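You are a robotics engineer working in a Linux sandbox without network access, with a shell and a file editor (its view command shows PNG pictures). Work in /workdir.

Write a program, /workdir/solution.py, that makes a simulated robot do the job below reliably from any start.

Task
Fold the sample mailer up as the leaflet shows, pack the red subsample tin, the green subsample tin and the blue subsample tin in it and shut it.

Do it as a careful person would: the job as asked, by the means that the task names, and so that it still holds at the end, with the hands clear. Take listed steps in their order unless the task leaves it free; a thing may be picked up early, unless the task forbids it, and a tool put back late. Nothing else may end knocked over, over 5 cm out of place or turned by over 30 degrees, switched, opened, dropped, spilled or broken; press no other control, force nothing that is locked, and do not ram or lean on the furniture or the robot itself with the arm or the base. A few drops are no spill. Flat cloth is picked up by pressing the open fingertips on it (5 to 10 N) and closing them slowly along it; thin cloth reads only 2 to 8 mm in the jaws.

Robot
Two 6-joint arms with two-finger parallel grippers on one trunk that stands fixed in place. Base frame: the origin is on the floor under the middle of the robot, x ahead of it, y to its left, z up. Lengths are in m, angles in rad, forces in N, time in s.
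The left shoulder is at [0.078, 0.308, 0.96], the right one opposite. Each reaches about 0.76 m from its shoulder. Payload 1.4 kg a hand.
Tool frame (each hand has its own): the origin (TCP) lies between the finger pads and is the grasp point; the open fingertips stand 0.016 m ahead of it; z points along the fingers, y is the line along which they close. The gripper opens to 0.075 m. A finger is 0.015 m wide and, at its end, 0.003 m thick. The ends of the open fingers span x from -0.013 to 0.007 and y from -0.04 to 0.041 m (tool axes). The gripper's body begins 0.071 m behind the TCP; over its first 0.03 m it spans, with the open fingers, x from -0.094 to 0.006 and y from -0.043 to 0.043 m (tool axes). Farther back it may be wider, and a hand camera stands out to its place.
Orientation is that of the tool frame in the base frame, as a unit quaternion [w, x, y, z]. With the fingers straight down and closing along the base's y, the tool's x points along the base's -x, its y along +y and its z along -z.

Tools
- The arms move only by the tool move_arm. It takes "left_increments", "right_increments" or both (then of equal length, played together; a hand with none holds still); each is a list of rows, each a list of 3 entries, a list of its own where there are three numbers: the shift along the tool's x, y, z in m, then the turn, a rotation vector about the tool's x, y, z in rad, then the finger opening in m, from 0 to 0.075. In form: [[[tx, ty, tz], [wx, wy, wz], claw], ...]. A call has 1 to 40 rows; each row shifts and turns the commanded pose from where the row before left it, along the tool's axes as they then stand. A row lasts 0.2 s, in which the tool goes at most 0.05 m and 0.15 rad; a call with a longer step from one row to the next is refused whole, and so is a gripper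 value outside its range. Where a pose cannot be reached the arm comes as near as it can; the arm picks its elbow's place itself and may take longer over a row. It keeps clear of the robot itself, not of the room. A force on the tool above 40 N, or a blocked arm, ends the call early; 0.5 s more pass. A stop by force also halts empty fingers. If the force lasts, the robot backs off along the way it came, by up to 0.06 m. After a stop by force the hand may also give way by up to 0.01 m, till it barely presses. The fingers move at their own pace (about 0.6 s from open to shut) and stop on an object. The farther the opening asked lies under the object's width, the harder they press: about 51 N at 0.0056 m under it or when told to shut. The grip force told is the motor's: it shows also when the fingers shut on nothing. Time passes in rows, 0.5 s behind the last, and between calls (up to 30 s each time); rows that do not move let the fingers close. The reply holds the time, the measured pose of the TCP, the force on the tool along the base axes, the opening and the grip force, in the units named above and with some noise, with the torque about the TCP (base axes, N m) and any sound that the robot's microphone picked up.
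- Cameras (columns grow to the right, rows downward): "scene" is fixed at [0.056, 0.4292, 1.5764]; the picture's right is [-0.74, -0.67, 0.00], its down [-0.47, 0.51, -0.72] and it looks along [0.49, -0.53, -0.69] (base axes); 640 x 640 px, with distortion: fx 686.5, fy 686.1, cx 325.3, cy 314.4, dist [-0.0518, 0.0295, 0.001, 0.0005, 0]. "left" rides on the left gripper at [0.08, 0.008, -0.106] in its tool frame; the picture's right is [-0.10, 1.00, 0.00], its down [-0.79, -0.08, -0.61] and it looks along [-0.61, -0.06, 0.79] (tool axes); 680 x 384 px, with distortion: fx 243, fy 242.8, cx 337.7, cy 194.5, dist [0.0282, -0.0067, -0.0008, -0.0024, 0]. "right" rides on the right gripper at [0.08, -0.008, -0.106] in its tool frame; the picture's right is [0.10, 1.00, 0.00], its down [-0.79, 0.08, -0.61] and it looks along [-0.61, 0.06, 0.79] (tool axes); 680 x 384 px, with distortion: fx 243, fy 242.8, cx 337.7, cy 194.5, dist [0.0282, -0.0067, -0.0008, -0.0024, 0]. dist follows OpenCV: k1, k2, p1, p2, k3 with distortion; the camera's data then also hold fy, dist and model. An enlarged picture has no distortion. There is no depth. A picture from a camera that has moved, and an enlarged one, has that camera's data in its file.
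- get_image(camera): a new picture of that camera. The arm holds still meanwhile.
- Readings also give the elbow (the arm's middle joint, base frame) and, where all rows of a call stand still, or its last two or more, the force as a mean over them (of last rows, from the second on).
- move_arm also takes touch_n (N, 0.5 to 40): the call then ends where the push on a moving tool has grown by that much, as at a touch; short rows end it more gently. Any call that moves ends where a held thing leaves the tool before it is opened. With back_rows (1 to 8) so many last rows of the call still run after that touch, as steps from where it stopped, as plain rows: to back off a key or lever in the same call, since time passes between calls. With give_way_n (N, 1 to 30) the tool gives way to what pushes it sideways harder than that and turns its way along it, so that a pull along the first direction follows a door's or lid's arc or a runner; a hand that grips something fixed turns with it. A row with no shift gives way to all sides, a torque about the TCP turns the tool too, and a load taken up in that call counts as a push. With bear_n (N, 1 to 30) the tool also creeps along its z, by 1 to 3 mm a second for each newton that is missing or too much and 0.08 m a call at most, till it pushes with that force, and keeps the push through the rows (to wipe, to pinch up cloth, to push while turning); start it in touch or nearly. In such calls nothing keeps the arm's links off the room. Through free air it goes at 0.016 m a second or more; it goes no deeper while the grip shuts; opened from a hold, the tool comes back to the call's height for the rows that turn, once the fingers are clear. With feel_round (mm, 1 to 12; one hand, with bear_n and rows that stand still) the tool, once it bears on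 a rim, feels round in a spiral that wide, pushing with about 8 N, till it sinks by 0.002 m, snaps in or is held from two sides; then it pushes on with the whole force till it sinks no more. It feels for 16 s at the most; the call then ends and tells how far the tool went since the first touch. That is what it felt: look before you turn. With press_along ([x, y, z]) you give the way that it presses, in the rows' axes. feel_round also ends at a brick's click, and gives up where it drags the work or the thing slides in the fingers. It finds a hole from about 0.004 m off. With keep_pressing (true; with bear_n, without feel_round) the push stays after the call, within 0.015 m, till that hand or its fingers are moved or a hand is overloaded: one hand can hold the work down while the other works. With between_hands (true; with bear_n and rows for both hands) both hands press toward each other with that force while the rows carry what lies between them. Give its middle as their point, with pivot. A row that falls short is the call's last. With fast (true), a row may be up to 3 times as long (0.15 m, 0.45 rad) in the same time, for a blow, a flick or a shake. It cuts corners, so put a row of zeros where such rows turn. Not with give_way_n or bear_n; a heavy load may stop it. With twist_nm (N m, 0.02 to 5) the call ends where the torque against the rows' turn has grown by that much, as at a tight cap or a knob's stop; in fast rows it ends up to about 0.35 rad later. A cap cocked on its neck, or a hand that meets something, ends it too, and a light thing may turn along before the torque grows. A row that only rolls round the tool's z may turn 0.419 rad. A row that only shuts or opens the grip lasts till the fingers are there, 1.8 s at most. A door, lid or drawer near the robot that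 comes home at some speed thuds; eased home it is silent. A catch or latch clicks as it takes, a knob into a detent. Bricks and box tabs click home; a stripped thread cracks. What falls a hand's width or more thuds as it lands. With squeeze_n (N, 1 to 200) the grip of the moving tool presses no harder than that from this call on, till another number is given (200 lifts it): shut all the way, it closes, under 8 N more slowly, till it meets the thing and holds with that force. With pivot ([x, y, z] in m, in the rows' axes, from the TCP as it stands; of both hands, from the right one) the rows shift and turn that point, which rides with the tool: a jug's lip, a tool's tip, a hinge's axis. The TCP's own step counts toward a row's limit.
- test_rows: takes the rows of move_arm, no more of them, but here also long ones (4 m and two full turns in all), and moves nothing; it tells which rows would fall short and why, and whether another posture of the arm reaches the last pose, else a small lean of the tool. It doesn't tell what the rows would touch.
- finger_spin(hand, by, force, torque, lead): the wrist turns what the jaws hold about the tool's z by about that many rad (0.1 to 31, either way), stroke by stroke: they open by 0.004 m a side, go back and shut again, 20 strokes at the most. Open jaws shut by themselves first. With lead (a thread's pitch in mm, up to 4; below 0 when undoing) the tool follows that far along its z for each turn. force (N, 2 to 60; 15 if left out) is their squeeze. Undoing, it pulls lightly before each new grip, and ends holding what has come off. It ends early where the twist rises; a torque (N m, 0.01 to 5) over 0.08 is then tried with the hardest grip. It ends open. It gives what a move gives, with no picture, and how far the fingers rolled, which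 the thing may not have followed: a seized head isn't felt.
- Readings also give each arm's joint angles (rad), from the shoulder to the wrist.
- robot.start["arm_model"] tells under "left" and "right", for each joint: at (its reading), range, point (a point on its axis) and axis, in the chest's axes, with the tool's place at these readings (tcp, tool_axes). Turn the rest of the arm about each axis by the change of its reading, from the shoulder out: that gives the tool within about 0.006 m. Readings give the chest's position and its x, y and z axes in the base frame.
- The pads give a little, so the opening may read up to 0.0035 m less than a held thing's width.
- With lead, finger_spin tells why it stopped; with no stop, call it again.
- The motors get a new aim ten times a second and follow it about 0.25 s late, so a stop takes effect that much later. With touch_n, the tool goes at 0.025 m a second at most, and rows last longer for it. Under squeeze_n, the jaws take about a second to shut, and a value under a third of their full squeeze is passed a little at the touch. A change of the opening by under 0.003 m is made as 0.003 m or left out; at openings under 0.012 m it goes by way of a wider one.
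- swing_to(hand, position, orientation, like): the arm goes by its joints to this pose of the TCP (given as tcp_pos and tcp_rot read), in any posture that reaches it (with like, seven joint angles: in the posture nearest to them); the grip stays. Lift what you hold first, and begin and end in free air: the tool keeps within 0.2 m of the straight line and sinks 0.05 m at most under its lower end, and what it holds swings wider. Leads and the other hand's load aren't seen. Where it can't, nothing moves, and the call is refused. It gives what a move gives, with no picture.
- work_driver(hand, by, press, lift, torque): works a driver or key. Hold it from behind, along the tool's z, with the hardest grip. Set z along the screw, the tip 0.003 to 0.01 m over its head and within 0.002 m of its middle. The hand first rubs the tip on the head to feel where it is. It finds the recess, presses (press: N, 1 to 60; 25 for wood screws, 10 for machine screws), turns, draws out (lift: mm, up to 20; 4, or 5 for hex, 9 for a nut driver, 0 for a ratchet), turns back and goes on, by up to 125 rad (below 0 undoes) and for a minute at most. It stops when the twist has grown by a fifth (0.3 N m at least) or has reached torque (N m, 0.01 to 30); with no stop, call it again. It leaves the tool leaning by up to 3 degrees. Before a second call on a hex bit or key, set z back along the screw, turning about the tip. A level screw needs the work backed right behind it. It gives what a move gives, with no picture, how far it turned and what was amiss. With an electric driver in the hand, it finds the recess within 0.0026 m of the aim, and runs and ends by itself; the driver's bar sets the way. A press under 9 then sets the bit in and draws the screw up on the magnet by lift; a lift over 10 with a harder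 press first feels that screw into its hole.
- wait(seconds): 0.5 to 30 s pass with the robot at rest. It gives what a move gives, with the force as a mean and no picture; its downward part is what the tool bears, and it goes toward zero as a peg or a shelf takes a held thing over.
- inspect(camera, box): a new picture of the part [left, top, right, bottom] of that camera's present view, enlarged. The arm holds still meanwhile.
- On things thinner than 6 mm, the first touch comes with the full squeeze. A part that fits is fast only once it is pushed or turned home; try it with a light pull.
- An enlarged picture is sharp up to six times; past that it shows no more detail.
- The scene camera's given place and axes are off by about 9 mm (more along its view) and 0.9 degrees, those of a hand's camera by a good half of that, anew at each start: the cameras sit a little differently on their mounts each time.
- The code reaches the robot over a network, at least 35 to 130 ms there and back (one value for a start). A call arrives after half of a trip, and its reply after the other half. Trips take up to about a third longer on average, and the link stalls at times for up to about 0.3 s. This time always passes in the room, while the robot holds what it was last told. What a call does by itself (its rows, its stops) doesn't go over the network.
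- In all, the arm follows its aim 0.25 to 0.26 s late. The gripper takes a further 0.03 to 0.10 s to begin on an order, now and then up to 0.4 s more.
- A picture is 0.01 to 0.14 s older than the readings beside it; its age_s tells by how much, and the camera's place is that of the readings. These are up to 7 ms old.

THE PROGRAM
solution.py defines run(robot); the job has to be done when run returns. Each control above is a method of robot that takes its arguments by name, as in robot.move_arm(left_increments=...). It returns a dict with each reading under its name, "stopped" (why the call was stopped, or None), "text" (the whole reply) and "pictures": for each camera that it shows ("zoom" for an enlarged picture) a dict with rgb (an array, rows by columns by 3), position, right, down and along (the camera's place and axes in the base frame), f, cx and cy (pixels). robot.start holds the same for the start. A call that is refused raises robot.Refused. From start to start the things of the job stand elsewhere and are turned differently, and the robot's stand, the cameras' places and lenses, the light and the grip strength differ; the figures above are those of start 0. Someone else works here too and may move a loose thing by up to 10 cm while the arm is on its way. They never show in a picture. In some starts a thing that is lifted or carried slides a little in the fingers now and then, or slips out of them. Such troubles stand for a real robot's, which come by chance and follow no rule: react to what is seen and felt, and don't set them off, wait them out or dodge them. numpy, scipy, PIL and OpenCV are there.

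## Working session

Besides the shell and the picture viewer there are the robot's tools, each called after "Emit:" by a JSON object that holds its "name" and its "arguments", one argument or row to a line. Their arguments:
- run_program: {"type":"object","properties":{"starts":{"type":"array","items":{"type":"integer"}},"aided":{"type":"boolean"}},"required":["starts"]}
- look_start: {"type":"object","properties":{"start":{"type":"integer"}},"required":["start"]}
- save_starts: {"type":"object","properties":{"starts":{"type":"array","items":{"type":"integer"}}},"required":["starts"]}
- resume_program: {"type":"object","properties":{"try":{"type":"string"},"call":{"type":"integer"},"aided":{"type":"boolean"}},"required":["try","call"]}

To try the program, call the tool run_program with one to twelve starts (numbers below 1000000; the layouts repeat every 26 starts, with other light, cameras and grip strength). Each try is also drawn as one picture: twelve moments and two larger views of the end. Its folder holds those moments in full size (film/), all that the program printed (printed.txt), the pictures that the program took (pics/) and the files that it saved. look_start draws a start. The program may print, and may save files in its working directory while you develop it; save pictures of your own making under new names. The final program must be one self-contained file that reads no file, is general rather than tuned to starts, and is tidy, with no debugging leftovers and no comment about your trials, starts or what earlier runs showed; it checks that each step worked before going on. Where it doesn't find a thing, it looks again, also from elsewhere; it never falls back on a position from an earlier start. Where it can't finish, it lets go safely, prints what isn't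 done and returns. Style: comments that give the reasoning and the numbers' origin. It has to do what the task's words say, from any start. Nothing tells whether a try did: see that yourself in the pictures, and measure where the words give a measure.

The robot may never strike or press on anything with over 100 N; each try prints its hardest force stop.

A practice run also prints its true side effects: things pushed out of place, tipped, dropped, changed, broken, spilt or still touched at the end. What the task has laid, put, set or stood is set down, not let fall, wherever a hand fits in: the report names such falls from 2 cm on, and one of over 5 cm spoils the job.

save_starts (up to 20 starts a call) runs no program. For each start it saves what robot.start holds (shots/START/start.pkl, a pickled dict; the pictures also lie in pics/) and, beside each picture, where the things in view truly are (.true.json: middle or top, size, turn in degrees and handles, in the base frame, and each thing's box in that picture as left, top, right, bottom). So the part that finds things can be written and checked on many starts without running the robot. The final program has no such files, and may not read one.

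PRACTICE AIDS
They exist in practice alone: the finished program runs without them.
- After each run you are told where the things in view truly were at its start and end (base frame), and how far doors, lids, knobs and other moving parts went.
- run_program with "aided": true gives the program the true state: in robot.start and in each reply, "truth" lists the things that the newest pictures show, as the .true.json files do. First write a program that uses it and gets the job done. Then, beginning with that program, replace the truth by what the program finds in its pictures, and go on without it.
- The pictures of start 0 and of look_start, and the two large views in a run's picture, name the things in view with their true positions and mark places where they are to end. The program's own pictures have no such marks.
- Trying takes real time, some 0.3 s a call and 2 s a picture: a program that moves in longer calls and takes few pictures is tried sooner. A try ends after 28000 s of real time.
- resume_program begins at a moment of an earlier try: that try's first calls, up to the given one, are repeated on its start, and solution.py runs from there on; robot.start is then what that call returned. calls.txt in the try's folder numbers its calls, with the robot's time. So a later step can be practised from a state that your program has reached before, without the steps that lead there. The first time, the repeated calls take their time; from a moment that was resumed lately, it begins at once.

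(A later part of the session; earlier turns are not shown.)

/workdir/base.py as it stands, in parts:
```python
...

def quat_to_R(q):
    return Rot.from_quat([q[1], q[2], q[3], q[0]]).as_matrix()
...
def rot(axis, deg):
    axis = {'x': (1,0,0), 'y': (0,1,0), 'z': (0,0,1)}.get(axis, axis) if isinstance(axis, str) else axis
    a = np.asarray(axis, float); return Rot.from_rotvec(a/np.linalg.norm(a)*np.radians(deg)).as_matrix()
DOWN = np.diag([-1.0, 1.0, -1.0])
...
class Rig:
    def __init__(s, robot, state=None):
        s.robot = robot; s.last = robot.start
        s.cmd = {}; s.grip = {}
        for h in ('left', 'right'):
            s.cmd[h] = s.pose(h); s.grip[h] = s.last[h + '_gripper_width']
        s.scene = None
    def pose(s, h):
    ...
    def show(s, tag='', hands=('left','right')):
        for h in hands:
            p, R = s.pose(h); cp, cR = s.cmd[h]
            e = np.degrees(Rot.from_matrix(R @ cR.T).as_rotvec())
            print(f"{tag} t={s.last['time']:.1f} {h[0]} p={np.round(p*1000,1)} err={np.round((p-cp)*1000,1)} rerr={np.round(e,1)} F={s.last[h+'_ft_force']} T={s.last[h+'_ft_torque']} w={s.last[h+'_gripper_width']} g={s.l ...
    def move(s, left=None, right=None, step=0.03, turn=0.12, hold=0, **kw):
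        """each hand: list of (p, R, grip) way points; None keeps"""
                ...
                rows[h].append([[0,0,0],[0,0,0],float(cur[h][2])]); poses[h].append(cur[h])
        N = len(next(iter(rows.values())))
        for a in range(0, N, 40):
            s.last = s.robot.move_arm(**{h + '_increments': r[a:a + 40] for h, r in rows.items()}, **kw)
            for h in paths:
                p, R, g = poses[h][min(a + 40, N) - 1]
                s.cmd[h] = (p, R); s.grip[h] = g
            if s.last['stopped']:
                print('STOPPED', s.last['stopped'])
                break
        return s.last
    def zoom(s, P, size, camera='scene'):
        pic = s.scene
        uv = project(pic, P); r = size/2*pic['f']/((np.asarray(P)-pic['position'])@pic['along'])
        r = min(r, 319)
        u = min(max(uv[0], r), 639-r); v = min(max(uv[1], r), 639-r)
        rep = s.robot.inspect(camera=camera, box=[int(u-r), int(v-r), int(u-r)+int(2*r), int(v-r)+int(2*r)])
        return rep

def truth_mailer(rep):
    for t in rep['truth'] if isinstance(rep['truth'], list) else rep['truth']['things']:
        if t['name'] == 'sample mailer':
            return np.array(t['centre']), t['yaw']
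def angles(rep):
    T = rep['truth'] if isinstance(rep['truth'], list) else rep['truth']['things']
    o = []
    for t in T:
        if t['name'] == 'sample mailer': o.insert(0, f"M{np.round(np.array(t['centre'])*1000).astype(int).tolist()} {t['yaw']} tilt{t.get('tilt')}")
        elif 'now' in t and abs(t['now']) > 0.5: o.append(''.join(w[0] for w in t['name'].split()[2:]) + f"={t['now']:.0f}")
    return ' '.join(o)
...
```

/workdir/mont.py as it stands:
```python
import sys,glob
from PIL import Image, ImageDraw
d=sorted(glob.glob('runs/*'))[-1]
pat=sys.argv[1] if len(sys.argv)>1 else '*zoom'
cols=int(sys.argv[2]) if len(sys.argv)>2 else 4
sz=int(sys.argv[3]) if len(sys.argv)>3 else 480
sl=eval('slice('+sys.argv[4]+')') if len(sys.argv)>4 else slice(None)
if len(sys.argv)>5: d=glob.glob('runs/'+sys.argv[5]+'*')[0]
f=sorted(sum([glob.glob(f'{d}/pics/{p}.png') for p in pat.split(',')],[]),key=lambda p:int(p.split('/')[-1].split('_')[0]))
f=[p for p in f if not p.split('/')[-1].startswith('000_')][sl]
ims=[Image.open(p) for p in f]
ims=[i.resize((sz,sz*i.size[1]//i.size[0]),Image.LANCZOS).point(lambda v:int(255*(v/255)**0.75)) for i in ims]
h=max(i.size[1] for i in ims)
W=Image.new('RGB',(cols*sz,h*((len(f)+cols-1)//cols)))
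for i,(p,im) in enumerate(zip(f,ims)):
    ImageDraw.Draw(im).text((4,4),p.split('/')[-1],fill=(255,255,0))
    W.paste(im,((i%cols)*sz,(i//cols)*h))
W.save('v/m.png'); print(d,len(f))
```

View /workdir/v/m.png

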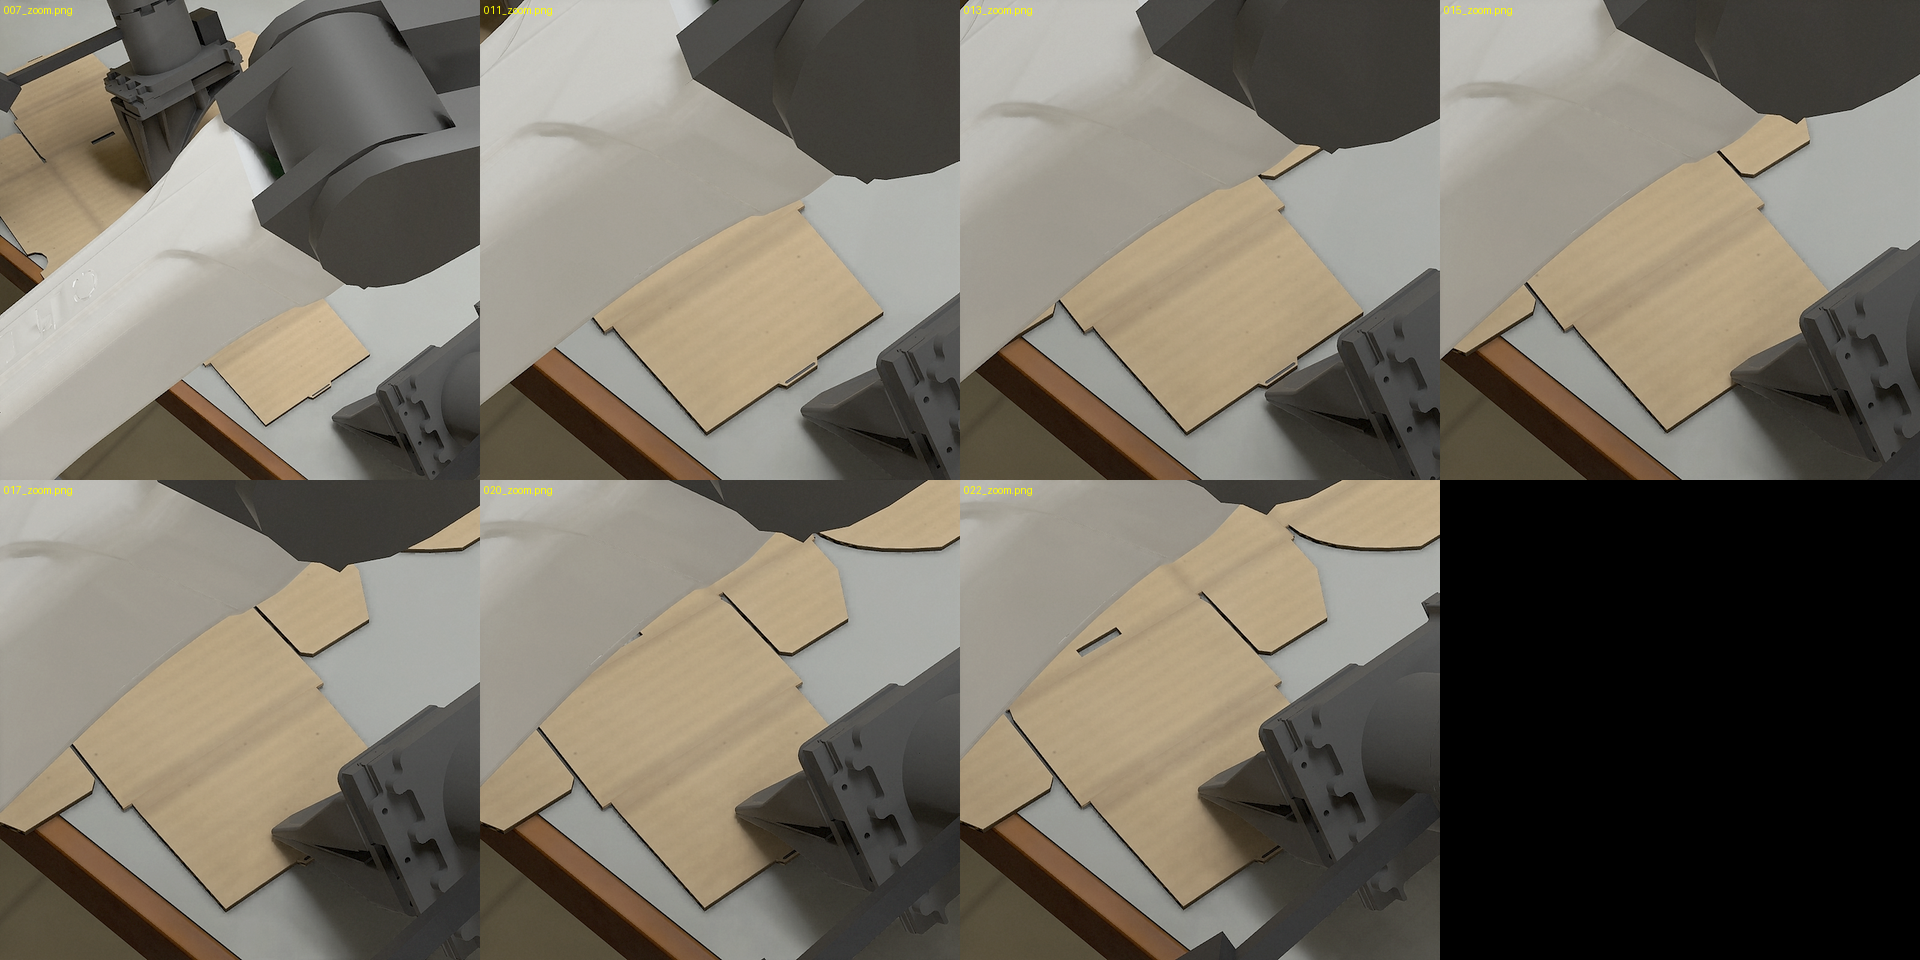

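```bash
cd /workdir; python3 - <<'E'
s=open('base.py').read()
s=s.replace('''print(f"{tag} t={s.last['time']:.1f} {h[0]} p={np.round(p*1000,1)} err={np.round((p-cp)*1000,1)} rerr={np.round(e,1)} F={s.last[h+'_ft_force']} T={s.last[h+'_ft_torque']} w={s.last[h+'_gripper_width']} g={s.last[h+'_gripper_force']} stop={s.last.get('stopped')}")''',
'''f=lambda a,n=1:' '.join(f'{x:.{n}f}' for x in a)
            tip=(p+0.016*R[:,2]-s.c)@s.M*1000
            log(f"{tag} {h[0]} tip=[{f(tip)}] err=[{f((p-cp)@s.M*1000)}] r=[{f(e@s.M)}] F=[{f(np.array(s.last[h+'_ft_force'])@s.M)}] w={s.last[h+'_gripper_width']*1000:.1f}")''')
s=s.replace("        s.scene = None","        s.scene = None; s.c=np.zeros(3); s.M=np.eye(3)")
s=s.replace("print('STOPPED', s.last['stopped'])","log('STOPPED', s.last['stopped'])")
s=s.replace("def quat_to_R","def log(*a):\n    with open('log.txt','a') as f: print(*a,file=f)\ndef quat_to_R",1)
open('base.py','w').write(s)
E
cat > e.py <<'E'
def run(robot):
    g = Rig(robot); g.scene = robot.start['pictures']['scene']
    c,yaw = truth_mailer(robot.start); c[2]=0.74
    M = rot('z',yaw); g.c=c; g.M=M
    W = lambda u,v,z: c + M@np.array([u,v,z])/1000
    RD = rot('z',yaw+90)@DOWN
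    def look(tag,P,size=0.3):
        r=g.zoom(P,size); log(tag, angles(r))
    def tcp(tip,R): return tip-0.016*R[:,2]
    RL = rot(M[:,1],-25)@RD
    RR = rot(M[:,1],5)@RD
    g.move(left=(tcp(W(0,0,30),RL),RL,0.0), right=(tcp(W(235,25,30),RR),RR,0.0))
    g.show('a')
    for z in range(10,-45,-6):
        g.move(left=(tcp(W(0,0,z),RL),RL,0.0),right=(tcp(W(235,25,max(z,-14)),RR),RR,0.0),step=0.005); g.show(f'z{z}')
    g.move(right=(tcp(W(235,25,-5),RR),RR,0.0),step=0.005)
    for u in (220,210,200):
        g.move(right=(tcp(W(u,25,-5),RR),RR,0.0),step=0.005); g.show(f'u{u}',['right'])
    look('s',W(170,0,20),0.25)
    for u,z in ((200,5),(198,15),(195,25),(190,35),(180,45),(160,50),(130,50),(100,50),(200,50)):
        g.move(right=(tcp(W(u,25,z),RR),RR,0.0),step=0.005); g.show(f'u{u} z{z}',['right'])
        look('s',W(150,0,30),0.25)
E
cat base.py e.py > solution.py; cat > last.sh <<'E'
d=$(ls -d runs/* | tail -1); echo $d; cat $d/log.txt 2>/dev/null | cut -c1-${1:-250}
E
```

```text
(no output)
```

Emit:
{"name": "run_program", "arguments": {
  "starts": [2],
  "aided": true
}}

```text
start 2: the program ran to its end; ended at 36 s after 34 calls; force stops 0; side effects: mailer is still touched; picture: runs/007_start2/film.png
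truly, at the start (base frame, m): sample mailer middle [0.401, -0.128, 0.741], turned -103.0 degrees; subsample tin middle [0.583, 0.07, 0.749], turned -150.0 degrees; sample mailer inside top [0.405, -0.129, 0.743], turned -103.0 degrees; subsample tin middle [0.53, 0.172, 0.749], turned 168.0 degrees; subsample tin middle [0.588, -0.329, 0.749], turned 92.0 degrees; sample mailer right front ear middle [0.298, -0.219, 0.741], turned to -0.0 degrees (shut 90.0, open 0.0); sample mailer front wall middle [0.323, -0.11, 0.741], turned to 0.0 degrees (shut 90.0, open 0.0); sample mailer right outer wall middle [0.373, -0.247, 0.741], turned to -0.0 degrees (shut 90.0, open 0.0); sample mailer right wall top middle [0.365, -0.279, 0.741], turned to -0.0 degrees (shut 90.0, open 0.0); sample mailer right inner wall middle [0.358, -0.309, 0.741], turned to -0.0 degrees (shut 90.0, open 0.0); sample mailer left front ear middle [0.35, 0.0, 0.741], turned to -0.0 degrees (shut 90.0, open 0.0); sample mailer right back ear middle [0.452, -0.256, 0.741], turned to 0.0 degrees (shut 90.0, open 0.0); sample mailer back wall middle [0.479, -0.147, 0.741], turned to -0.0 degrees (shut 90.0, open 0.0); sample mailer left outer wall middle [0.429, -0.009, 0.741], turned to -0.0 degrees (shut 90.0, open 0.0); sample mailer left wall top middle [0.437, 0.023, 0.741], turned to -0.0 degrees (shut 90.0, open 0.0); sample mailer left back ear middle [0.504, -0.037, 0.741], turned to 0.0 degrees (shut 90.0, open 0.0)
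truly, at the end (base frame, m): sample mailer middle [0.401, -0.133, 0.741], turned -103.0 degrees; subsample tin middle [0.583, 0.07, 0.749], turned -150.0 degrees; sample mailer inside top [0.405, -0.134, 0.743], turned -103.0 degrees; subsample tin middle [0.53, 0.172, 0.749], turned 168.0 degrees; subsample tin middle [0.588, -0.329, 0.749], turned 92.0 degrees; sample mailer right inner wall middle [0.358, -0.315, 0.742], turned to -0.8 degrees (shut 90.0, open 0.0); sample mailer right wall top middle [0.366, -0.284, 0.742], turned to -0.1 degrees (shut 90.0, open 0.0); sample mailer back wall middle [0.48, -0.152, 0.741], turned to 0.0 degrees (shut 90.0, open 0.0); sample mailer front wall middle [0.323, -0.115, 0.742], turned to 0.0 degrees (shut 90.0, open 0.0); sample mailer right outer wall middle [0.373, -0.253, 0.742], turned to 0.8 degrees (shut 90.0, open 0.0); sample mailer right back ear middle [0.452, -0.261, 0.742], turned to 0.0 degrees (shut 90.0, open 0.0); sample mailer left outer wall middle [0.429, -0.014, 0.741], turned to 0.0 degrees (shut 90.0, open 0.0); sample mailer left back ear middle [0.504, -0.042, 0.741], turned to 0.0 degrees (shut 90.0, open 0.0); sample mailer left front ear middle [0.35, -0.006, 0.742], turned to 0.0 degrees (shut 90.0, open 0.0); sample mailer right front ear middle [0.298, -0.225, 0.742], turned to 0.0 degrees (shut 90.0, open 0.0); sample mailer left wall top middle [0.436, 0.017, 0.742], turned to -0.0 degrees (shut 90.0, open 0.0)
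truly, parts that move: sample mailer right front ear turns from 90 (shut) to 0 (open) degrees: -0 at the start, -0 to -0 on the way, 0 at the end; sample mailer front wall turns from 90 (shut) to 0 (open) degrees: 0 at the start, 0 to 0 on the way, 0 at the end; sample mailer right outer wall turns from 90 (shut) to 0 (open) degrees: -0 at the start, -0 to 3.5 on the way, 0.8 at the end; sample mailer right wall top turns from 90 (shut) to 0 (open) degrees: -0 at the start, -0.2 to 15.8 on the way, -0.1 at the end; sample mailer right inner wall turns from 90 (shut) to 0 (open) degrees: -0 at the start, -0.8 to 15 on the way, -0.8 at the end; sample mailer left front ear turns from 90 (shut) to 0 (open) degrees: -0 at the start, -0 to -0 on the way, 0 at the end; sample mailer right back ear turns from 90 (shut) to 0 (open) degrees: 0 at the start, 0 to 0 on the way, 0 at the end; sample mailer back wall turns from 90 (shut) to 0 (open) degrees: -0 at the start, -0 to -0 on the way, 0 at the end
```

```bash
cd /workdir; sh last.sh; python3 mont.py '*zoom' 5 380
```

```text
runs/007_start2
a l tip=[0.9 12.9 39.7] err=[0.9 12.1 9.7] r=[3.5 -0.1 -0.4] F=[-3.8 -7.9 0.1] w=0.0
a r tip=[235.2 16.1 32.3] err=[-0.0 -8.6 2.4] r=[-1.0 -0.8 -0.4] F=[-1.1 -5.6 1.0] w=0.0
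z10 l tip=[-1.6 7.4 27.9] err=[-1.5 6.9 17.9] r=[1.9 0.5 -0.2] F=[0.4 1.1 2.1] w=0.0
z10 r tip=[235.3 23.8 16.3] err=[0.1 -1.2 6.4] r=[0.1 -0.8 -0.1] F=[-0.6 -2.9 1.5] w=0.0
z4 l tip=[-1.4 7.5 20.3] err=[-1.3 7.1 16.3] r=[1.8 0.4 -0.2] F=[0.5 1.1 2.3] w=0.0
z4 r tip=[235.1 25.7 10.3] err=[-0.1 0.6 6.4] r=[0.4 -0.8 -0.1] F=[-0.2 -2.4 1.9] w=0.0
z-2 l tip=[-1.5 7.4 15.0] err=[-1.4 6.9 17.0] r=[1.9 0.5 -0.2] F=[-0.6 0.7 1.8] w=0.0
z-2 r tip=[235.1 27.0 4.0] err=[-0.1 1.8 6.1] r=[0.6 -0.8 -0.1] F=[-1.6 -2.4 1.9] w=0.0
z-8 l tip=[-1.1 7.6 9.3] err=[-0.9 7.1 17.3] r=[1.9 0.5 -0.2] F=[-0.4 0.3 2.7] w=0.0
z-8 r tip=[235.4 28.1 -0.5] err=[0.2 2.9 7.6] r=[0.6 -0.8 -0.1] F=[-1.0 -0.3 4.7] w=0.0
z-14 l tip=[-1.3 7.8 5.1] err=[-1.2 7.4 19.1] r=[1.8 0.4 -0.2] F=[-1.4 -1.6 3.0] w=0.0
z-14 r tip=[235.4 28.1 -0.9] err=[0.2 2.9 13.2] r=[0.6 -0.8 -0.1] F=[-0.8 -3.2 7.8] w=0.0
z-20 l tip=[0.1 8.1 4.7] err=[0.1 7.7 24.7] r=[1.8 -0.0 -0.3] F=[-2.2 -2.3 4.8] w=0.0
z-20 r tip=[235.4 28.1 -1.0] err=[0.2 2.9 13.1] r=[0.6 -0.8 -0.1] F=[-0.6 -2.3 8.0] w=0.0
z-26 l tip=[2.4 8.3 4.4] err=[2.1 7.8 30.3] r=[1.8 -1.1 -0.3] F=[-1.0 2.0 5.6] w=0.0
z-26 r tip=[235.5 28.1 -1.0] err=[0.3 3.0 13.1] r=[0.7 -0.7 -0.1] F=[-0.5 -2.3 8.1] w=0.0
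z-32 l tip=[3.5 8.7 3.9] err=[3.1 8.3 35.7] r=[1.8 -1.5 -0.3] F=[-3.7 -3.4 8.2] w=0.0
z-32 r tip=[235.5 28.1 -1.0] err=[0.3 3.0 13.1] r=[0.7 -0.7 -0.1] F=[-0.2 -2.7 8.2] w=0.0
z-38 l tip=[3.9 8.8 3.5] err=[3.4 8.5 41.2] r=[1.4 -2.1 -0.3] F=[-4.1 -5.8 10.0] w=0.0
z-38 r tip=[235.5 28.1 -1.0] err=[0.3 3.0 13.1] r=[0.7 -0.7 -0.1] F=[-1.0 -2.3 9.1] w=0.0
z-44 l tip=[4.7 9.1 2.9] err=[4.0 8.8 46.5] r=[1.2 -2.8 -0.1] F=[-4.7 -4.0 10.1] w=0.0
z-44 r tip=[235.5 28.1 -1.0] err=[0.3 3.0 13.1] r=[0.7 -0.7 -0.1] F=[-0.2 -2.6 8.3] w=0.0
u220 r tip=[232.7 28.0 -0.6] err=[12.1 2.8 4.5] r=[0.6 -1.9 0.2] F=[3.6 0.9 4.8] w=0.0
u210 r tip=[231.9 27.8 -0.6] err=[20.8 2.6 4.5] r=[0.6 -3.7 0.3] F=[5.9 0.2 4.7] w=0.0
u200 r tip=[220.0 27.3 -0.6] err=[18.9 2.2 4.5] r=[0.6 -3.8 0.5] F=[3.2 -0.1 0.6] w=0.0
s M[401, -133, 741] -103.0 tilt0
u200 z5 r tip=[219.3 26.6 0.1] err=[18.3 1.5 -4.8] r=[0.5 -3.8 0.4] F=[4.2 0.1 -0.7] w=0.0
s M[401, -133, 741] -103.0 tilt0
u198 z15 r tip=[219.0 26.2 4.1] err=[20.0 1.1 -10.8] r=[0.5 -3.8 0.2] F=[4.9 1.9 -3.5] w=0.0
s M[401, -133, 741] -103.0 tilt0 riw=1 rwt=1 row=1
u195 z25 r tip=[217.9 26.1 12.3] err=[21.7 1.0 -12.6] r=[0.2 -4.1 0.1] F=[7.1 1.2 -2.3] w=0.0
s M[401, -133, 741] -103.0 tilt0 riw=3 rwt=4 row=2
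u190 z35 r tip=[215.1 26.2 23.6] err=[23.9 1.1 -11.3] r=[0.5 -4.6 0.1] F=[6.9 0.6 -2.6] w=0.0
s M[401, -133, 741] -103.0 tilt0 riw=8 rwt=8 row=4
u180 z45 r tip=[208.7 26.1 35.3] err=[27.2 1.1 -9.6] r=[0.2 -5.4 0.2] F=[7.1 0.6 -1.3] w=0.0
s M[401, -133, 741] -103.0 tilt0 riw=2 rwt=2
u160 z50 r tip=[166.0 19.2 40.0] err=[5.7 -5.5 -9.9] r=[-1.1 -1.0 0.4] F=[1.5 -1.5 -3.9] w=0.0
s M[401, -133, 741] -103.0 tilt0 riw=-1 row=1
u130 z50 r tip=[134.6 21.6 45.4] err=[4.4 -3.4 -4.5] r=[-0.1 -0.7 0.5] F=[1.8 -3.5 -1.7] w=0.0
s M[401, -133, 741] -103.0 tilt0 row=1 riw=-1
u100 z50 r tip=[103.7 24.3 52.7] err=[3.6 -1.0 2.7] r=[1.1 -0.3 0.5] F=[2.8 -6.8 0.8] w=0.0
s M[401, -133, 741] -103.0 tilt0 row=1 riw=-1
u200 z50 r tip=[199.2 22.7 42.8] err=[-1.0 -1.9 -7.1] r=[-1.3 -0.9 -0.3] F=[-1.5 6.7 -1.2] w=0.0
s M[401, -133, 741] -103.0 tilt0 riw=-1 row=1
runs/007_start2 10
```

View /workdir/v/m.png

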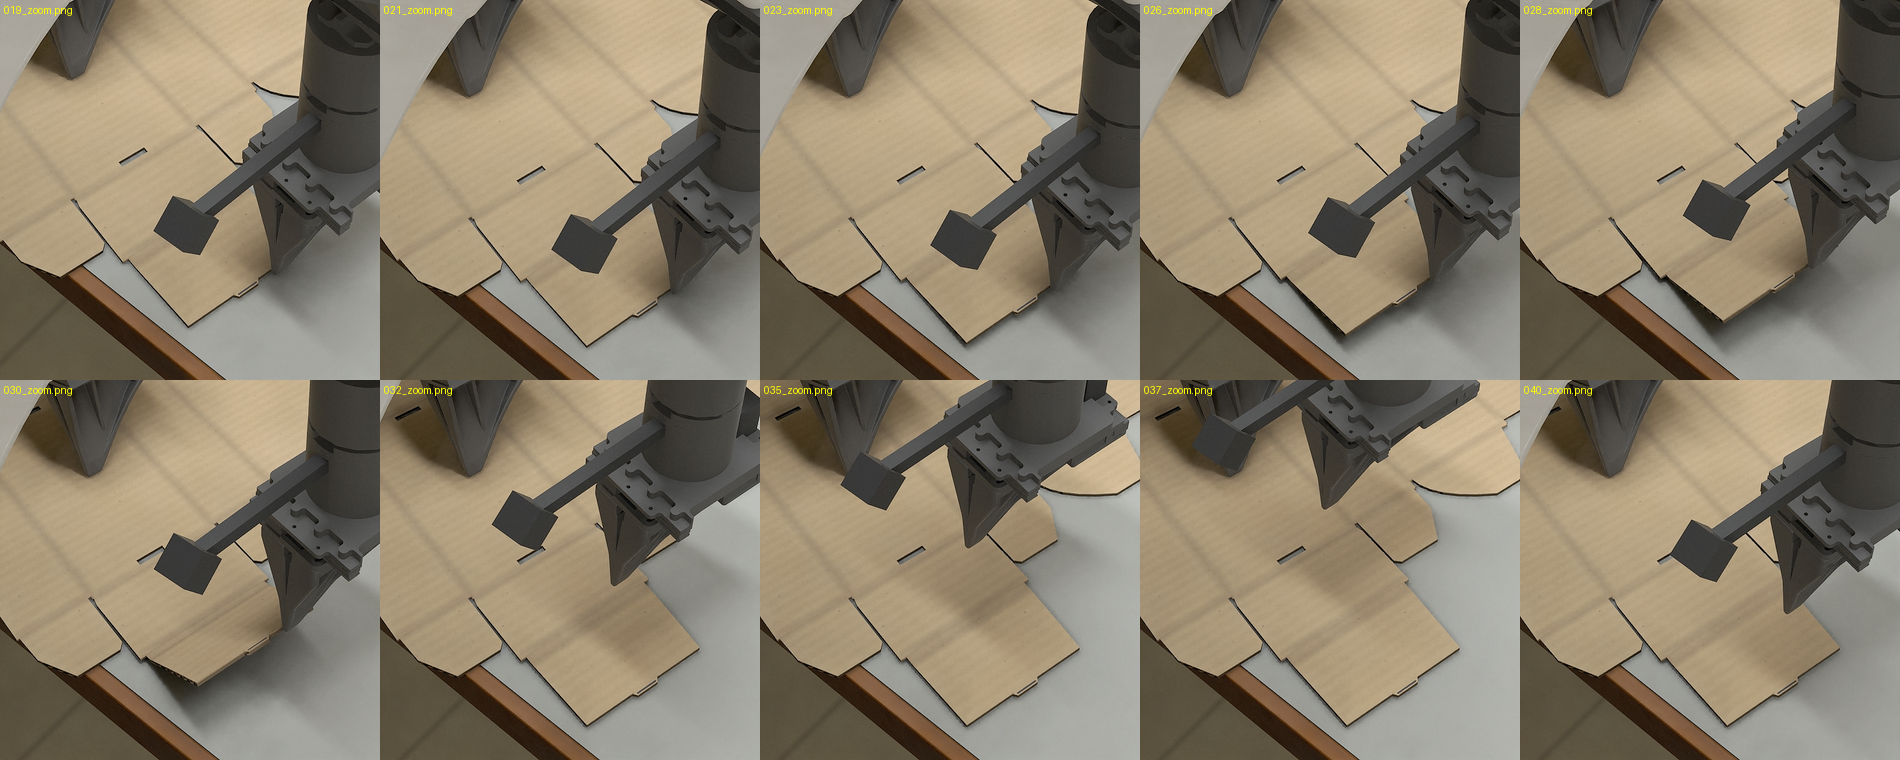

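```bash
cd /workdir; cat > e.py <<'E'
def run(robot):
    g = Rig(robot); g.scene = robot.start['pictures']['scene']
    c,yaw = truth_mailer(robot.start); c[2]=0.74
    M = rot('z',yaw); g.c=c; g.M=M
    W = lambda u,v,z: c + M@np.array([u,v,z])/1000
    RD = rot('z',yaw+90)@DOWN
    def look(tag,P,size=0.3):
        r=g.zoom(P,size); log(tag, angles(r))
    def tcp(tip,R): return tip-0.016*R[:,2]
    def T(u,v,z,t,w=0.0):
        R=rot(M[:,1],t)@RD
        return (tcp(W(u,v,z),R),R,w)
    g.move(left=T(-50,0,30,-25), right=T(228,25,30,15))
    g.move(left=T(-50,0,-40,-25), right=T(228,25,-8,15),step=0.01)
    g.move(right=[T(228,25,-2,15),T(197,25,-2,15)],step=0.005); g.show('edge')
    g.move(right=[T(197,25,22,25),T(195,25,25,45)],step=0.005); g.show('lift',['right'])
    look('s',W(150,0,30),0.25)
    for u,z in ((170,25),(140,28),(115,35),(160,25),(95,45),(140,30),(75,50),(130,40),(55,45),(130,40)):
        g.move(right=T(u,10,z,45),step=0.008); g.show(f'u{u} z{z}',['right'])
        look('s',W(110,0,40),0.3)
    robot.wait(seconds=10); look('w',W(110,0,40),0.3)
    robot.wait(seconds=30); look('w',W(110,0,40),0.3)
E
cat base.py e.py > solution.py
```

```text
(no output)
```

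Emit:
{"name": "run_program", "arguments": {
  "starts": [2],
  "aided": true
}}

```text
start 2: the program ran to its end; ended at 73 s after 29 calls; force stops 0; side effects: mailer is still touched; picture: runs/008_start2/film.png
truly, at the start (base frame, m): sample mailer middle [0.401, -0.128, 0.741], turned -103.0 degrees; subsample tin middle [0.583, 0.07, 0.749], turned -150.0 degrees; sample mailer inside top [0.405, -0.129, 0.743], turned -103.0 degrees; subsample tin middle [0.53, 0.172, 0.749], turned 168.0 degrees; subsample tin middle [0.588, -0.329, 0.749], turned 92.0 degrees; sample mailer right front ear middle [0.298, -0.219, 0.741], turned to -0.0 degrees (shut 90.0, open 0.0); sample mailer front wall middle [0.323, -0.11, 0.741], turned to 0.0 degrees (shut 90.0, open 0.0); sample mailer right outer wall middle [0.373, -0.247, 0.741], turned to -0.0 degrees (shut 90.0, open 0.0); sample mailer right wall top middle [0.365, -0.279, 0.741], turned to -0.0 degrees (shut 90.0, open 0.0); sample mailer right inner wall middle [0.358, -0.309, 0.741], turned to -0.0 degrees (shut 90.0, open 0.0); sample mailer left front ear middle [0.35, 0.0, 0.741], turned to -0.0 degrees (shut 90.0, open 0.0); sample mailer right back ear middle [0.452, -0.256, 0.741], turned to 0.0 degrees (shut 90.0, open 0.0); sample mailer back wall middle [0.479, -0.147, 0.741], turned to -0.0 degrees (shut 90.0, open 0.0); sample mailer left outer wall middle [0.429, -0.009, 0.741], turned to -0.0 degrees (shut 90.0, open 0.0); sample mailer left wall top middle [0.437, 0.023, 0.741], turned to -0.0 degrees (shut 90.0, open 0.0); sample mailer left back ear middle [0.504, -0.037, 0.741], turned to 0.0 degrees (shut 90.0, open 0.0)
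truly, at the end (base frame, m): sample mailer middle [0.403, -0.137, 0.741], turned -103.0 degrees; subsample tin middle [0.583, 0.07, 0.749], turned -150.0 degrees; sample mailer inside top [0.407, -0.138, 0.743], turned -103.0 degrees; subsample tin middle [0.53, 0.172, 0.749], turned 168.0 degrees; subsample tin middle [0.588, -0.329, 0.749], turned 92.0 degrees; sample mailer right outer wall middle [0.376, -0.257, 0.741], turned to -0.0 degrees (shut 90.0, open 0.0); sample mailer right wall top middle [0.369, -0.288, 0.742], turned to 0.7 degrees (shut 90.0, open 0.0); sample mailer left outer wall middle [0.43, -0.018, 0.742], turned to 0.0 degrees (shut 90.0, open 0.0); sample mailer right inner wall middle [0.362, -0.319, 0.742], turned to 0.8 degrees (shut 90.0, open 0.0); sample mailer right back ear middle [0.456, -0.264, 0.742], turned to -0.0 degrees (shut 90.0, open 0.0); sample mailer left back ear middle [0.505, -0.045, 0.742], turned to 0.0 degrees (shut 90.0, open 0.0); sample mailer left wall top middle [0.437, 0.014, 0.742], turned to -0.0 degrees (shut 90.0, open 0.0); sample mailer back wall middle [0.482, -0.155, 0.741], turned to 0.0 degrees (shut 90.0, open 0.0); sample mailer left front ear middle [0.351, -0.01, 0.742], turned to 0.0 degrees (shut 90.0, open 0.0); sample mailer right front ear middle [0.301, -0.23, 0.742], turned to -0.0 degrees (shut 90.0, open 0.0); sample mailer front wall middle [0.325, -0.12, 0.742], turned to 0.1 degrees (shut 90.0, open 0.0)
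truly, parts that move: sample mailer right front ear turns from 90 (shut) to 0 (open) degrees: -0 at the start, -0 to -0 on the way, -0 at the end; sample mailer front wall turns from 90 (shut) to 0 (open) degrees: 0 at the start, 0 to 0.1 on the way, 0.1 at the end; sample mailer right outer wall turns from 90 (shut) to 0 (open) degrees: -0 at the start, -0 to 2.3 on the way, -0 at the end; sample mailer right wall top turns from 90 (shut) to 0 (open) degrees: -0 at the start, -0 to 3.7 on the way, 0.7 at the end; sample mailer right inner wall turns from 90 (shut) to 0 (open) degrees: -0 at the start, -0 to 3.4 on the way, 0.8 at the end; sample mailer left front ear turns from 90 (shut) to 0 (open) degrees: -0 at the start, -0 to -0 on the way, 0 at the end; sample mailer right back ear turns from 90 (shut) to 0 (open) degrees: 0 at the start, 0 to 0 on the way, -0 at the end; sample mailer back wall turns from 90 (shut) to 0 (open) degrees: -0 at the start, -0 to -0 on the way, 0 at the end
```

```bash
cd /workdir; sh last.sh; python3 mont.py '*zoom' 5 340
```

```text
runs/008_start2
edge l tip=[-47.2 6.6 2.6] err=[2.1 6.5 42.3] r=[0.4 -2.7 -0.0] F=[-6.5 -7.5 12.4] w=0.0
edge r tip=[220.0 23.9 0.5] err=[22.0 -1.0 2.7] r=[-0.3 -3.7 -0.2] F=[6.0 0.4 4.3] w=0.0
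lift r tip=[219.3 24.7 14.0] err=[22.6 -0.4 -9.5] r=[0.2 -8.0 -0.1] F=[3.4 -5.6 0.4] w=0.0
s M[403, -135, 741] -103.0 tilt0 riw=1 rwt=1
u170 z25 r tip=[174.0 4.1 17.3] err=[3.8 -5.5 -7.5] r=[-1.6 -0.8 0.4] F=[2.1 5.2 -2.7] w=0.0
s M[403, -135, 741] -103.0 tilt0 riw=1 rwt=1
u140 z28 r tip=[145.8 7.0 20.2] err=[5.6 -2.7 -7.6] r=[-1.2 -1.0 0.3] F=[1.9 4.0 -2.7] w=0.0
s M[403, -135, 741] -103.0 tilt0 rwt=1 riw=1
u115 z35 r tip=[120.7 8.8 26.6] err=[5.4 -0.9 -8.2] r=[-1.1 -1.1 0.1] F=[1.9 5.1 -2.8] w=0.0
s M[403, -135, 741] -103.0 tilt0 rwt=1 riw=1
u160 z25 r tip=[159.7 10.2 26.5] err=[-0.5 0.1 1.7] r=[0.4 -1.0 -0.4] F=[-3.0 -4.6 1.9] w=0.0
s M[403, -135, 741] -103.0 tilt0 rwt=1 riw=1
u95 z45 r tip=[100.7 8.6 37.5] err=[5.5 -1.1 -7.3] r=[-1.1 -1.2 0.1] F=[1.1 5.1 -2.5] w=0.0
s M[403, -135, 741] -103.0 tilt0 rwt=1 riw=1
u140 z30 r tip=[140.2 9.4 30.8] err=[-0.0 -0.7 1.1] r=[0.2 -1.2 -0.4] F=[-1.9 -5.3 1.6] w=0.0
s M[403, -135, 741] -103.0 tilt0 rwt=1 riw=1
u75 z50 r tip=[78.5 7.5 42.4] err=[3.3 -2.2 -7.4] r=[-1.0 -0.9 0.2] F=[1.4 4.0 -3.0] w=0.0
s M[403, -136, 741] -103.0 tilt0 rwt=1 riw=1
u130 z40 r tip=[130.2 9.7 39.9] err=[-0.0 -0.5 0.2] r=[0.4 -1.2 -0.5] F=[-0.6 -4.5 1.3] w=0.0
s M[403, -136, 741] -103.0 tilt0 rwt=1 riw=1
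u55 z45 r tip=[58.5 9.1 40.8] err=[3.4 -0.7 -4.1] r=[-0.6 -0.5 0.2] F=[0.3 4.7 -1.9] w=0.0
s M[403, -136, 741] -103.0 tilt0 rwt=1
u130 z40 r tip=[131.1 10.3 41.0] err=[0.8 0.1 1.3] r=[0.3 -1.2 -0.5] F=[-1.8 -4.8 1.3] w=0.0
s M[403, -136, 741] -103.0 tilt0 rwt=1 riw=1
w M[403, -136, 741] -103.0 tilt0 rwt=1 riw=1
w M[403, -137, 741] -103.0 tilt0 rwt=1 riw=1
runs/008_start2 13
```

View /workdir/v/m.png

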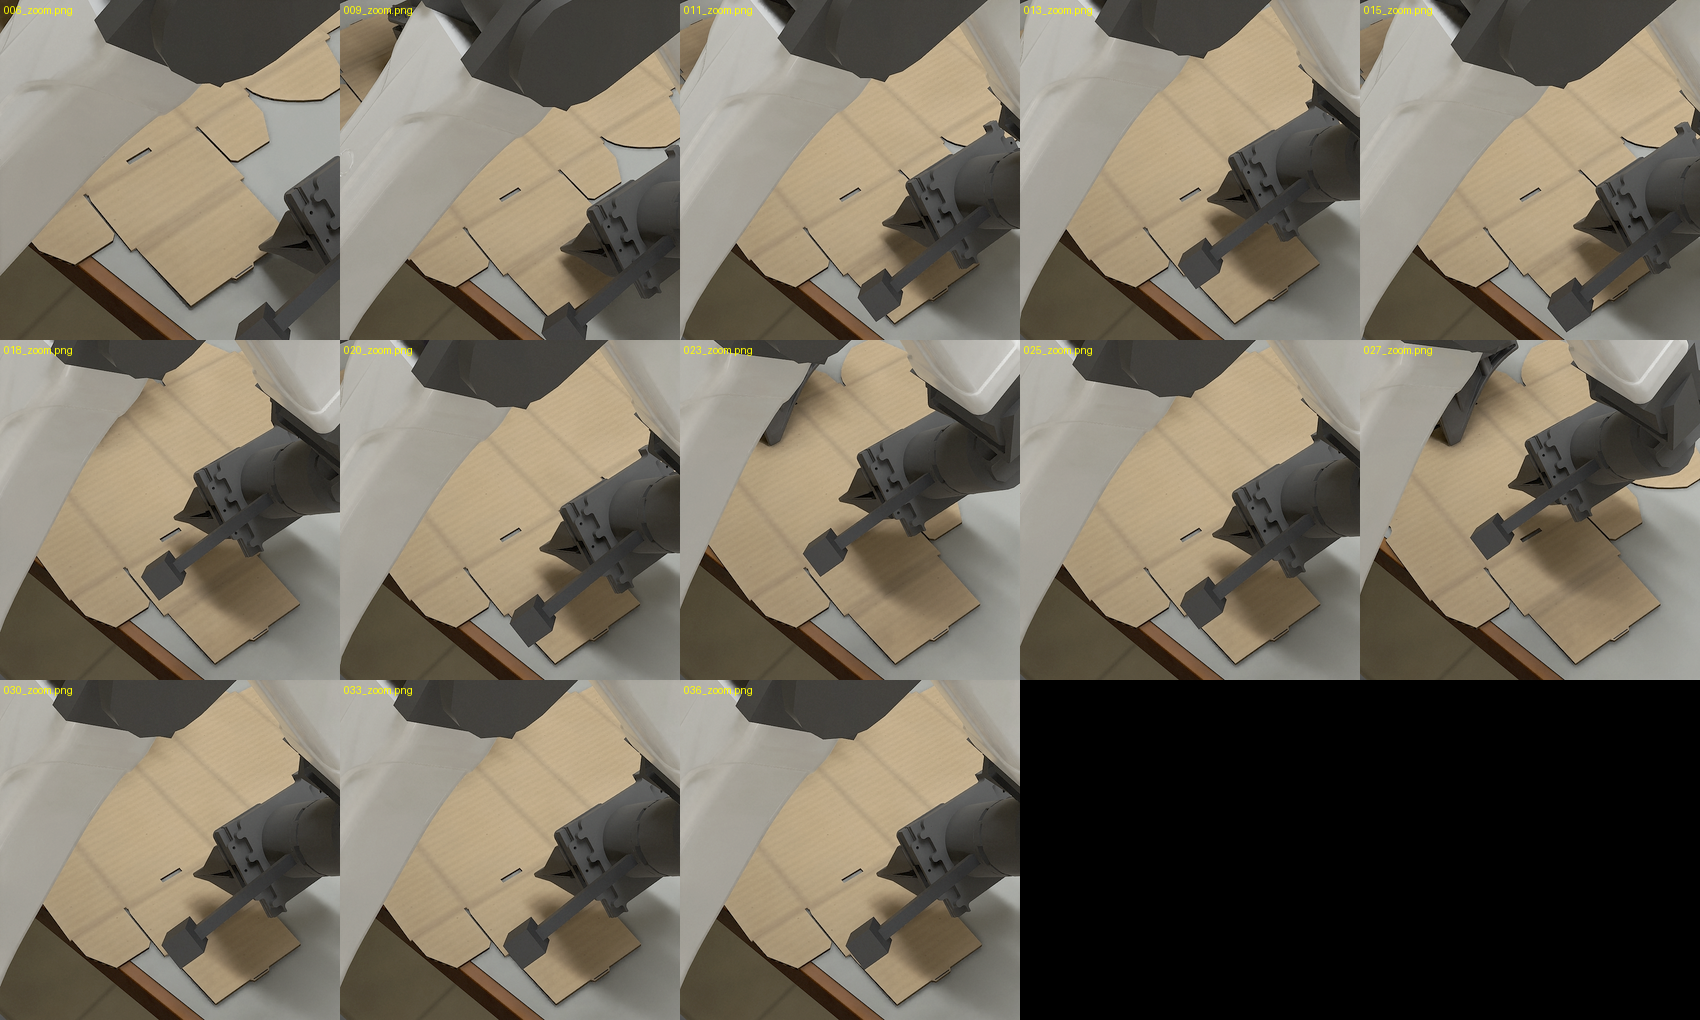

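```bash
cd /workdir; cat >> base.py <<'E'
class Exp:
    def __init__(s, robot):
        s.g = g = Rig(robot); g.scene = robot.get_image(camera='scene')['pictures']['scene'] if 'scene' not in robot.start.get('pictures',{}) else robot.start['pictures']['scene']
    def frame(s, c, yaw):
        c=np.array(c,float); c[2]=0.74; s.c=s.g.c=c; s.M=s.g.M=rot('z',yaw); s.RD=rot('z',yaw+90)@DOWN
    def W(s,u,v,z): return s.c + s.M@np.array([u,v,z])/1000
    def T(s,u,v,z,yaw=0,tu=0,tv=0,w=0.0):
        """tip at u,v,z; yaw about vertical; then lean: body towards +u by tu, towards +v by tv"""
        R=rot(s.M[:,0],-tv)@rot(s.M[:,1],tu)@rot('z',yaw)@s.RD
        return (s.W(u,v,z)-0.016*R[:,2],R,w)
    def look(s,tag,P=(0,0,30),size=0.35):
        r=s.g.zoom(s.W(*P),size); log(tag, angles(r)); return r
E
cat > e.py <<'E'
def run(robot):
    x=Exp(robot); g=x.g; x.frame(*truth_mailer(robot.start)); T=x.T
    g.move(left=T(-50,20,60,0,-25), right=T(30,-130,60,90,0,-45))
    g.move(left=T(-50,20,-35,0,-25), right=T(30,-130,-25,90,0,-45),step=0.01); g.show('a')
    g.move(right=[T(30,-100,-20,90,0,-45),T(30,-95,15,90,0,-45)],step=0.008); g.show('lift',['right'])
    x.look('s',(30,-60,30),0.25)
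    for v,z in ((-85,30),(-120,10),(-70,38),(-110,20),(-52,42),(-110,20),(-35,40),(-100,25),(-20,32),(-100,25)):
        g.move(right=T(30,v,z,90,0,-45),step=0.008); g.show(f'v{v} z{z}',['right'])
        x.look('s',(30,-60,30),0.25)
    robot.wait(seconds=10); x.look('w',(30,-60,30),0.25)
    robot.wait(seconds=30); x.look('w',(30,-60,30),0.25)
E
cat base.py e.py > solution.py
```

```text
(no output)
```

Emit:
{"name": "run_program", "arguments": {
  "starts": [0],
  "aided": true
}}

```text
start 0: the program ran to its end; ended at 73 s after 28 calls; force stops 0; side effects: mailer left side is still touched; picture: runs/009_start0/film.png
truly, at the start (base frame, m): sample mailer middle [0.474, -0.143, 0.741], turned -88.0 degrees; subsample tin middle [0.545, 0.081, 0.749], turned 179.0 degrees; sample mailer inside top [0.478, -0.143, 0.743], turned -88.0 degrees; subsample tin middle [0.511, 0.187, 0.749], turned 0.0 degrees; subsample tin middle [0.594, -0.366, 0.749], turned 173.0 degrees; sample mailer right front ear middle [0.398, -0.258, 0.741], turned to -0.0 degrees (shut 90.0, open 0.0); sample mailer front wall middle [0.394, -0.146, 0.741], turned to -0.0 degrees (shut 90.0, open 0.0); sample mailer right outer wall middle [0.477, -0.266, 0.741], turned to -0.0 degrees (shut 90.0, open 0.0); sample mailer right wall top middle [0.478, -0.298, 0.741], turned to -0.0 degrees (shut 90.0, open 0.0); sample mailer right inner wall middle [0.479, -0.33, 0.741], turned to 0.0 degrees (shut 90.0, open 0.0); sample mailer left front ear middle [0.392, -0.033, 0.741], turned to -0.0 degrees (shut 90.0, open 0.0); sample mailer right back ear middle [0.556, -0.253, 0.741], turned to 0.0 degrees (shut 90.0, open 0.0); sample mailer back wall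 middle [0.555, -0.141, 0.741], turned to -0.0 degrees (shut 90.0, open 0.0); sample mailer left outer wall middle [0.47, -0.021, 0.741], turned to -0.0 degrees (shut 90.0, open 0.0); sample mailer left wall top middle [0.469, 0.012, 0.741], turned to -0.0 degrees (shut 90.0, open 0.0); sample mailer left back ear middle [0.55, -0.029, 0.741], turned to 0.0 degrees (shut 90.0, open 0.0)
truly, at the end (base frame, m): sample mailer middle [0.488, -0.161, 0.741], turned -89.0 degrees; subsample tin middle [0.545, 0.081, 0.749], turned 179.0 degrees; sample mailer inside top [0.492, -0.161, 0.743], turned -89.0 degrees; subsample tin middle [0.511, 0.187, 0.749], turned 0.0 degrees; subsample tin middle [0.594, -0.366, 0.749], turned 173.0 degrees; sample mailer left outer wall middle [0.487, -0.038, 0.741], turned to 0.0 degrees (shut 90.0, open 0.0); sample mailer left wall top middle [0.486, -0.006, 0.741], turned to 0.0 degrees (shut 90.0, open 0.0); sample mailer front wall middle [0.408, -0.162, 0.742], turned to 0.0 degrees (shut 90.0, open 0.0); sample mailer left front ear middle [0.408, -0.05, 0.742], turned to 0.0 degrees (shut 90.0, open 0.0); sample mailer left inner wall middle [0.486, 0.025, 0.742], turned to 0.0 degrees (shut 90.0, open 0.0); sample mailer left back ear middle [0.566, -0.048, 0.742], turned to 0.0 degrees (shut 90.0, open 0.0); sample mailer right front ear middle [0.411, -0.274, 0.742], turned to 0.0 degrees (shut 90.0, open 0.0); sample mailer back wall middle [0.569, -0.16, 0.741], turned to 0.0 degrees (shut 90.0, open 0.0); sample mailer left lid wing middle [0.647, -0.056, 0.742], turned to 0.0 degrees (shut 90.0, open 0.0); sample mailer right outer wall middle [0.49, -0.283, 0.741], turned to -0.0 degrees (shut 90.0, open 0.0); sample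 mailer lid middle [0.648, -0.159, 0.742], turned to -0.0 degrees (shut 90.0, open 0.0)
truly, parts that move: sample mailer right front ear turns from 90 (shut) to 0 (open) degrees: -0 at the start, -0 to -0 on the way, 0 at the end; sample mailer front wall turns from 90 (shut) to 0 (open) degrees: -0 at the start, -0 to -0 on the way, 0 at the end; sample mailer right outer wall turns from 90 (shut) to 0 (open) degrees: -0 at the start, -0 to -0 on the way, -0 at the end; sample mailer right wall top turns from 90 (shut) to 0 (open) degrees: -0 at the start, -0 to -0 on the way, -0 at the end; sample mailer right inner wall turns from 90 (shut) to 0 (open) degrees: 0 at the start, 0 to 0 on the way, 0 at the end; sample mailer left front ear turns from 90 (shut) to 0 (open) degrees: -0 at the start, -0 to -0 on the way, 0 at the end; sample mailer right back ear turns from 90 (shut) to 0 (open) degrees: 0 at the start, 0 to 0 on the way, 0 at the end; sample mailer back wall turns from 90 (shut) to 0 (open) degrees: -0 at the start, -0 to -0 on the way, 0 at the end
```

```bash
cd /workdir; sh last.sh; python3 mont.py '*zoom' 5 300
```

```text
runs/009_start0
a l tip=[-72.5 12.5 8.3] err=[-22.7 -7.5 43.2] r=[0.4 -0.7 -0.6] F=[-1.4 0.5 7.3] w=0.0
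a r tip=[34.1 -135.6 -26.3] err=[4.1 -5.4 -1.0] r=[-1.3 -0.1 0.0] F=[0.7 -0.5 4.7] w=0.0
lift r tip=[29.1 -93.6 13.6] err=[-1.0 1.1 -1.6] r=[1.1 0.4 -0.4] F=[-2.0 0.5 -3.9] w=0.0
s M[488, -160, 741] -89.0 tilt0
v-85 z30 r tip=[33.5 -91.1 23.7] err=[3.3 -6.1 -6.3] r=[-0.0 -0.4 -0.4] F=[0.1 -2.6 -4.6] w=0.0
s M[488, -160, 741] -89.0 tilt0
v-120 z10 r tip=[28.0 -116.2 13.0] err=[-1.7 3.8 3.1] r=[-0.4 0.3 0.9] F=[1.3 2.1 3.7] w=0.0
s M[488, -160, 741] -89.0 tilt0
v-70 z38 r tip=[33.2 -75.8 31.1] err=[3.0 -5.8 -6.9] r=[-0.0 -0.3 -0.6] F=[-0.5 -1.6 -4.5] w=0.0
s M[488, -160, 741] -89.0 tilt0
v-110 z20 r tip=[27.2 -106.2 23.5] err=[-2.6 3.9 3.5] r=[-0.2 0.3 0.8] F=[0.2 1.9 2.8] w=0.0
s M[488, -160, 741] -89.0 tilt0
v-52 z42 r tip=[32.4 -56.2 37.7] err=[2.3 -4.3 -4.3] r=[0.2 -0.2 -0.6] F=[-0.7 -0.7 -2.3] w=0.0
s M[488, -160, 741] -89.0 tilt0
v-110 z20 r tip=[28.4 -107.4 22.7] err=[-1.4 2.7 2.8] r=[-0.5 -0.0 0.8] F=[0.4 1.9 3.1] w=0.0
s M[488, -160, 741] -89.0 tilt0
v-35 z40 r tip=[29.2 -35.4 47.2] err=[-0.7 -0.7 6.9] r=[1.7 0.8 -0.6] F=[1.8 -3.3 2.5] w=0.0
s M[488, -160, 741] -89.0 tilt0
v-100 z25 r tip=[30.2 -99.2 22.5] err=[0.3 1.1 -2.2] r=[-1.2 -0.5 0.8] F=[-0.0 2.7 -0.7] w=0.0
s M[488, -160, 741] -89.0 tilt0
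v-20 z32 r tip=[29.3 -20.9 39.0] err=[-0.7 -1.2 6.7] r=[1.6 0.7 -0.6] F=[1.9 -4.2 2.4] w=0.0
s M[488, -160, 741] -89.0 tilt0
v-100 z25 r tip=[31.6 -100.6 18.0] err=[1.5 -0.3 -6.6] r=[-1.8 -1.1 0.9] F=[-1.2 2.9 -3.1] w=0.0
s M[488, -160, 741] -89.0 tilt0
w M[488, -161, 741] -89.0 tilt0
w M[488, -161, 741] -89.0 tilt0
runs/009_start0 13
```

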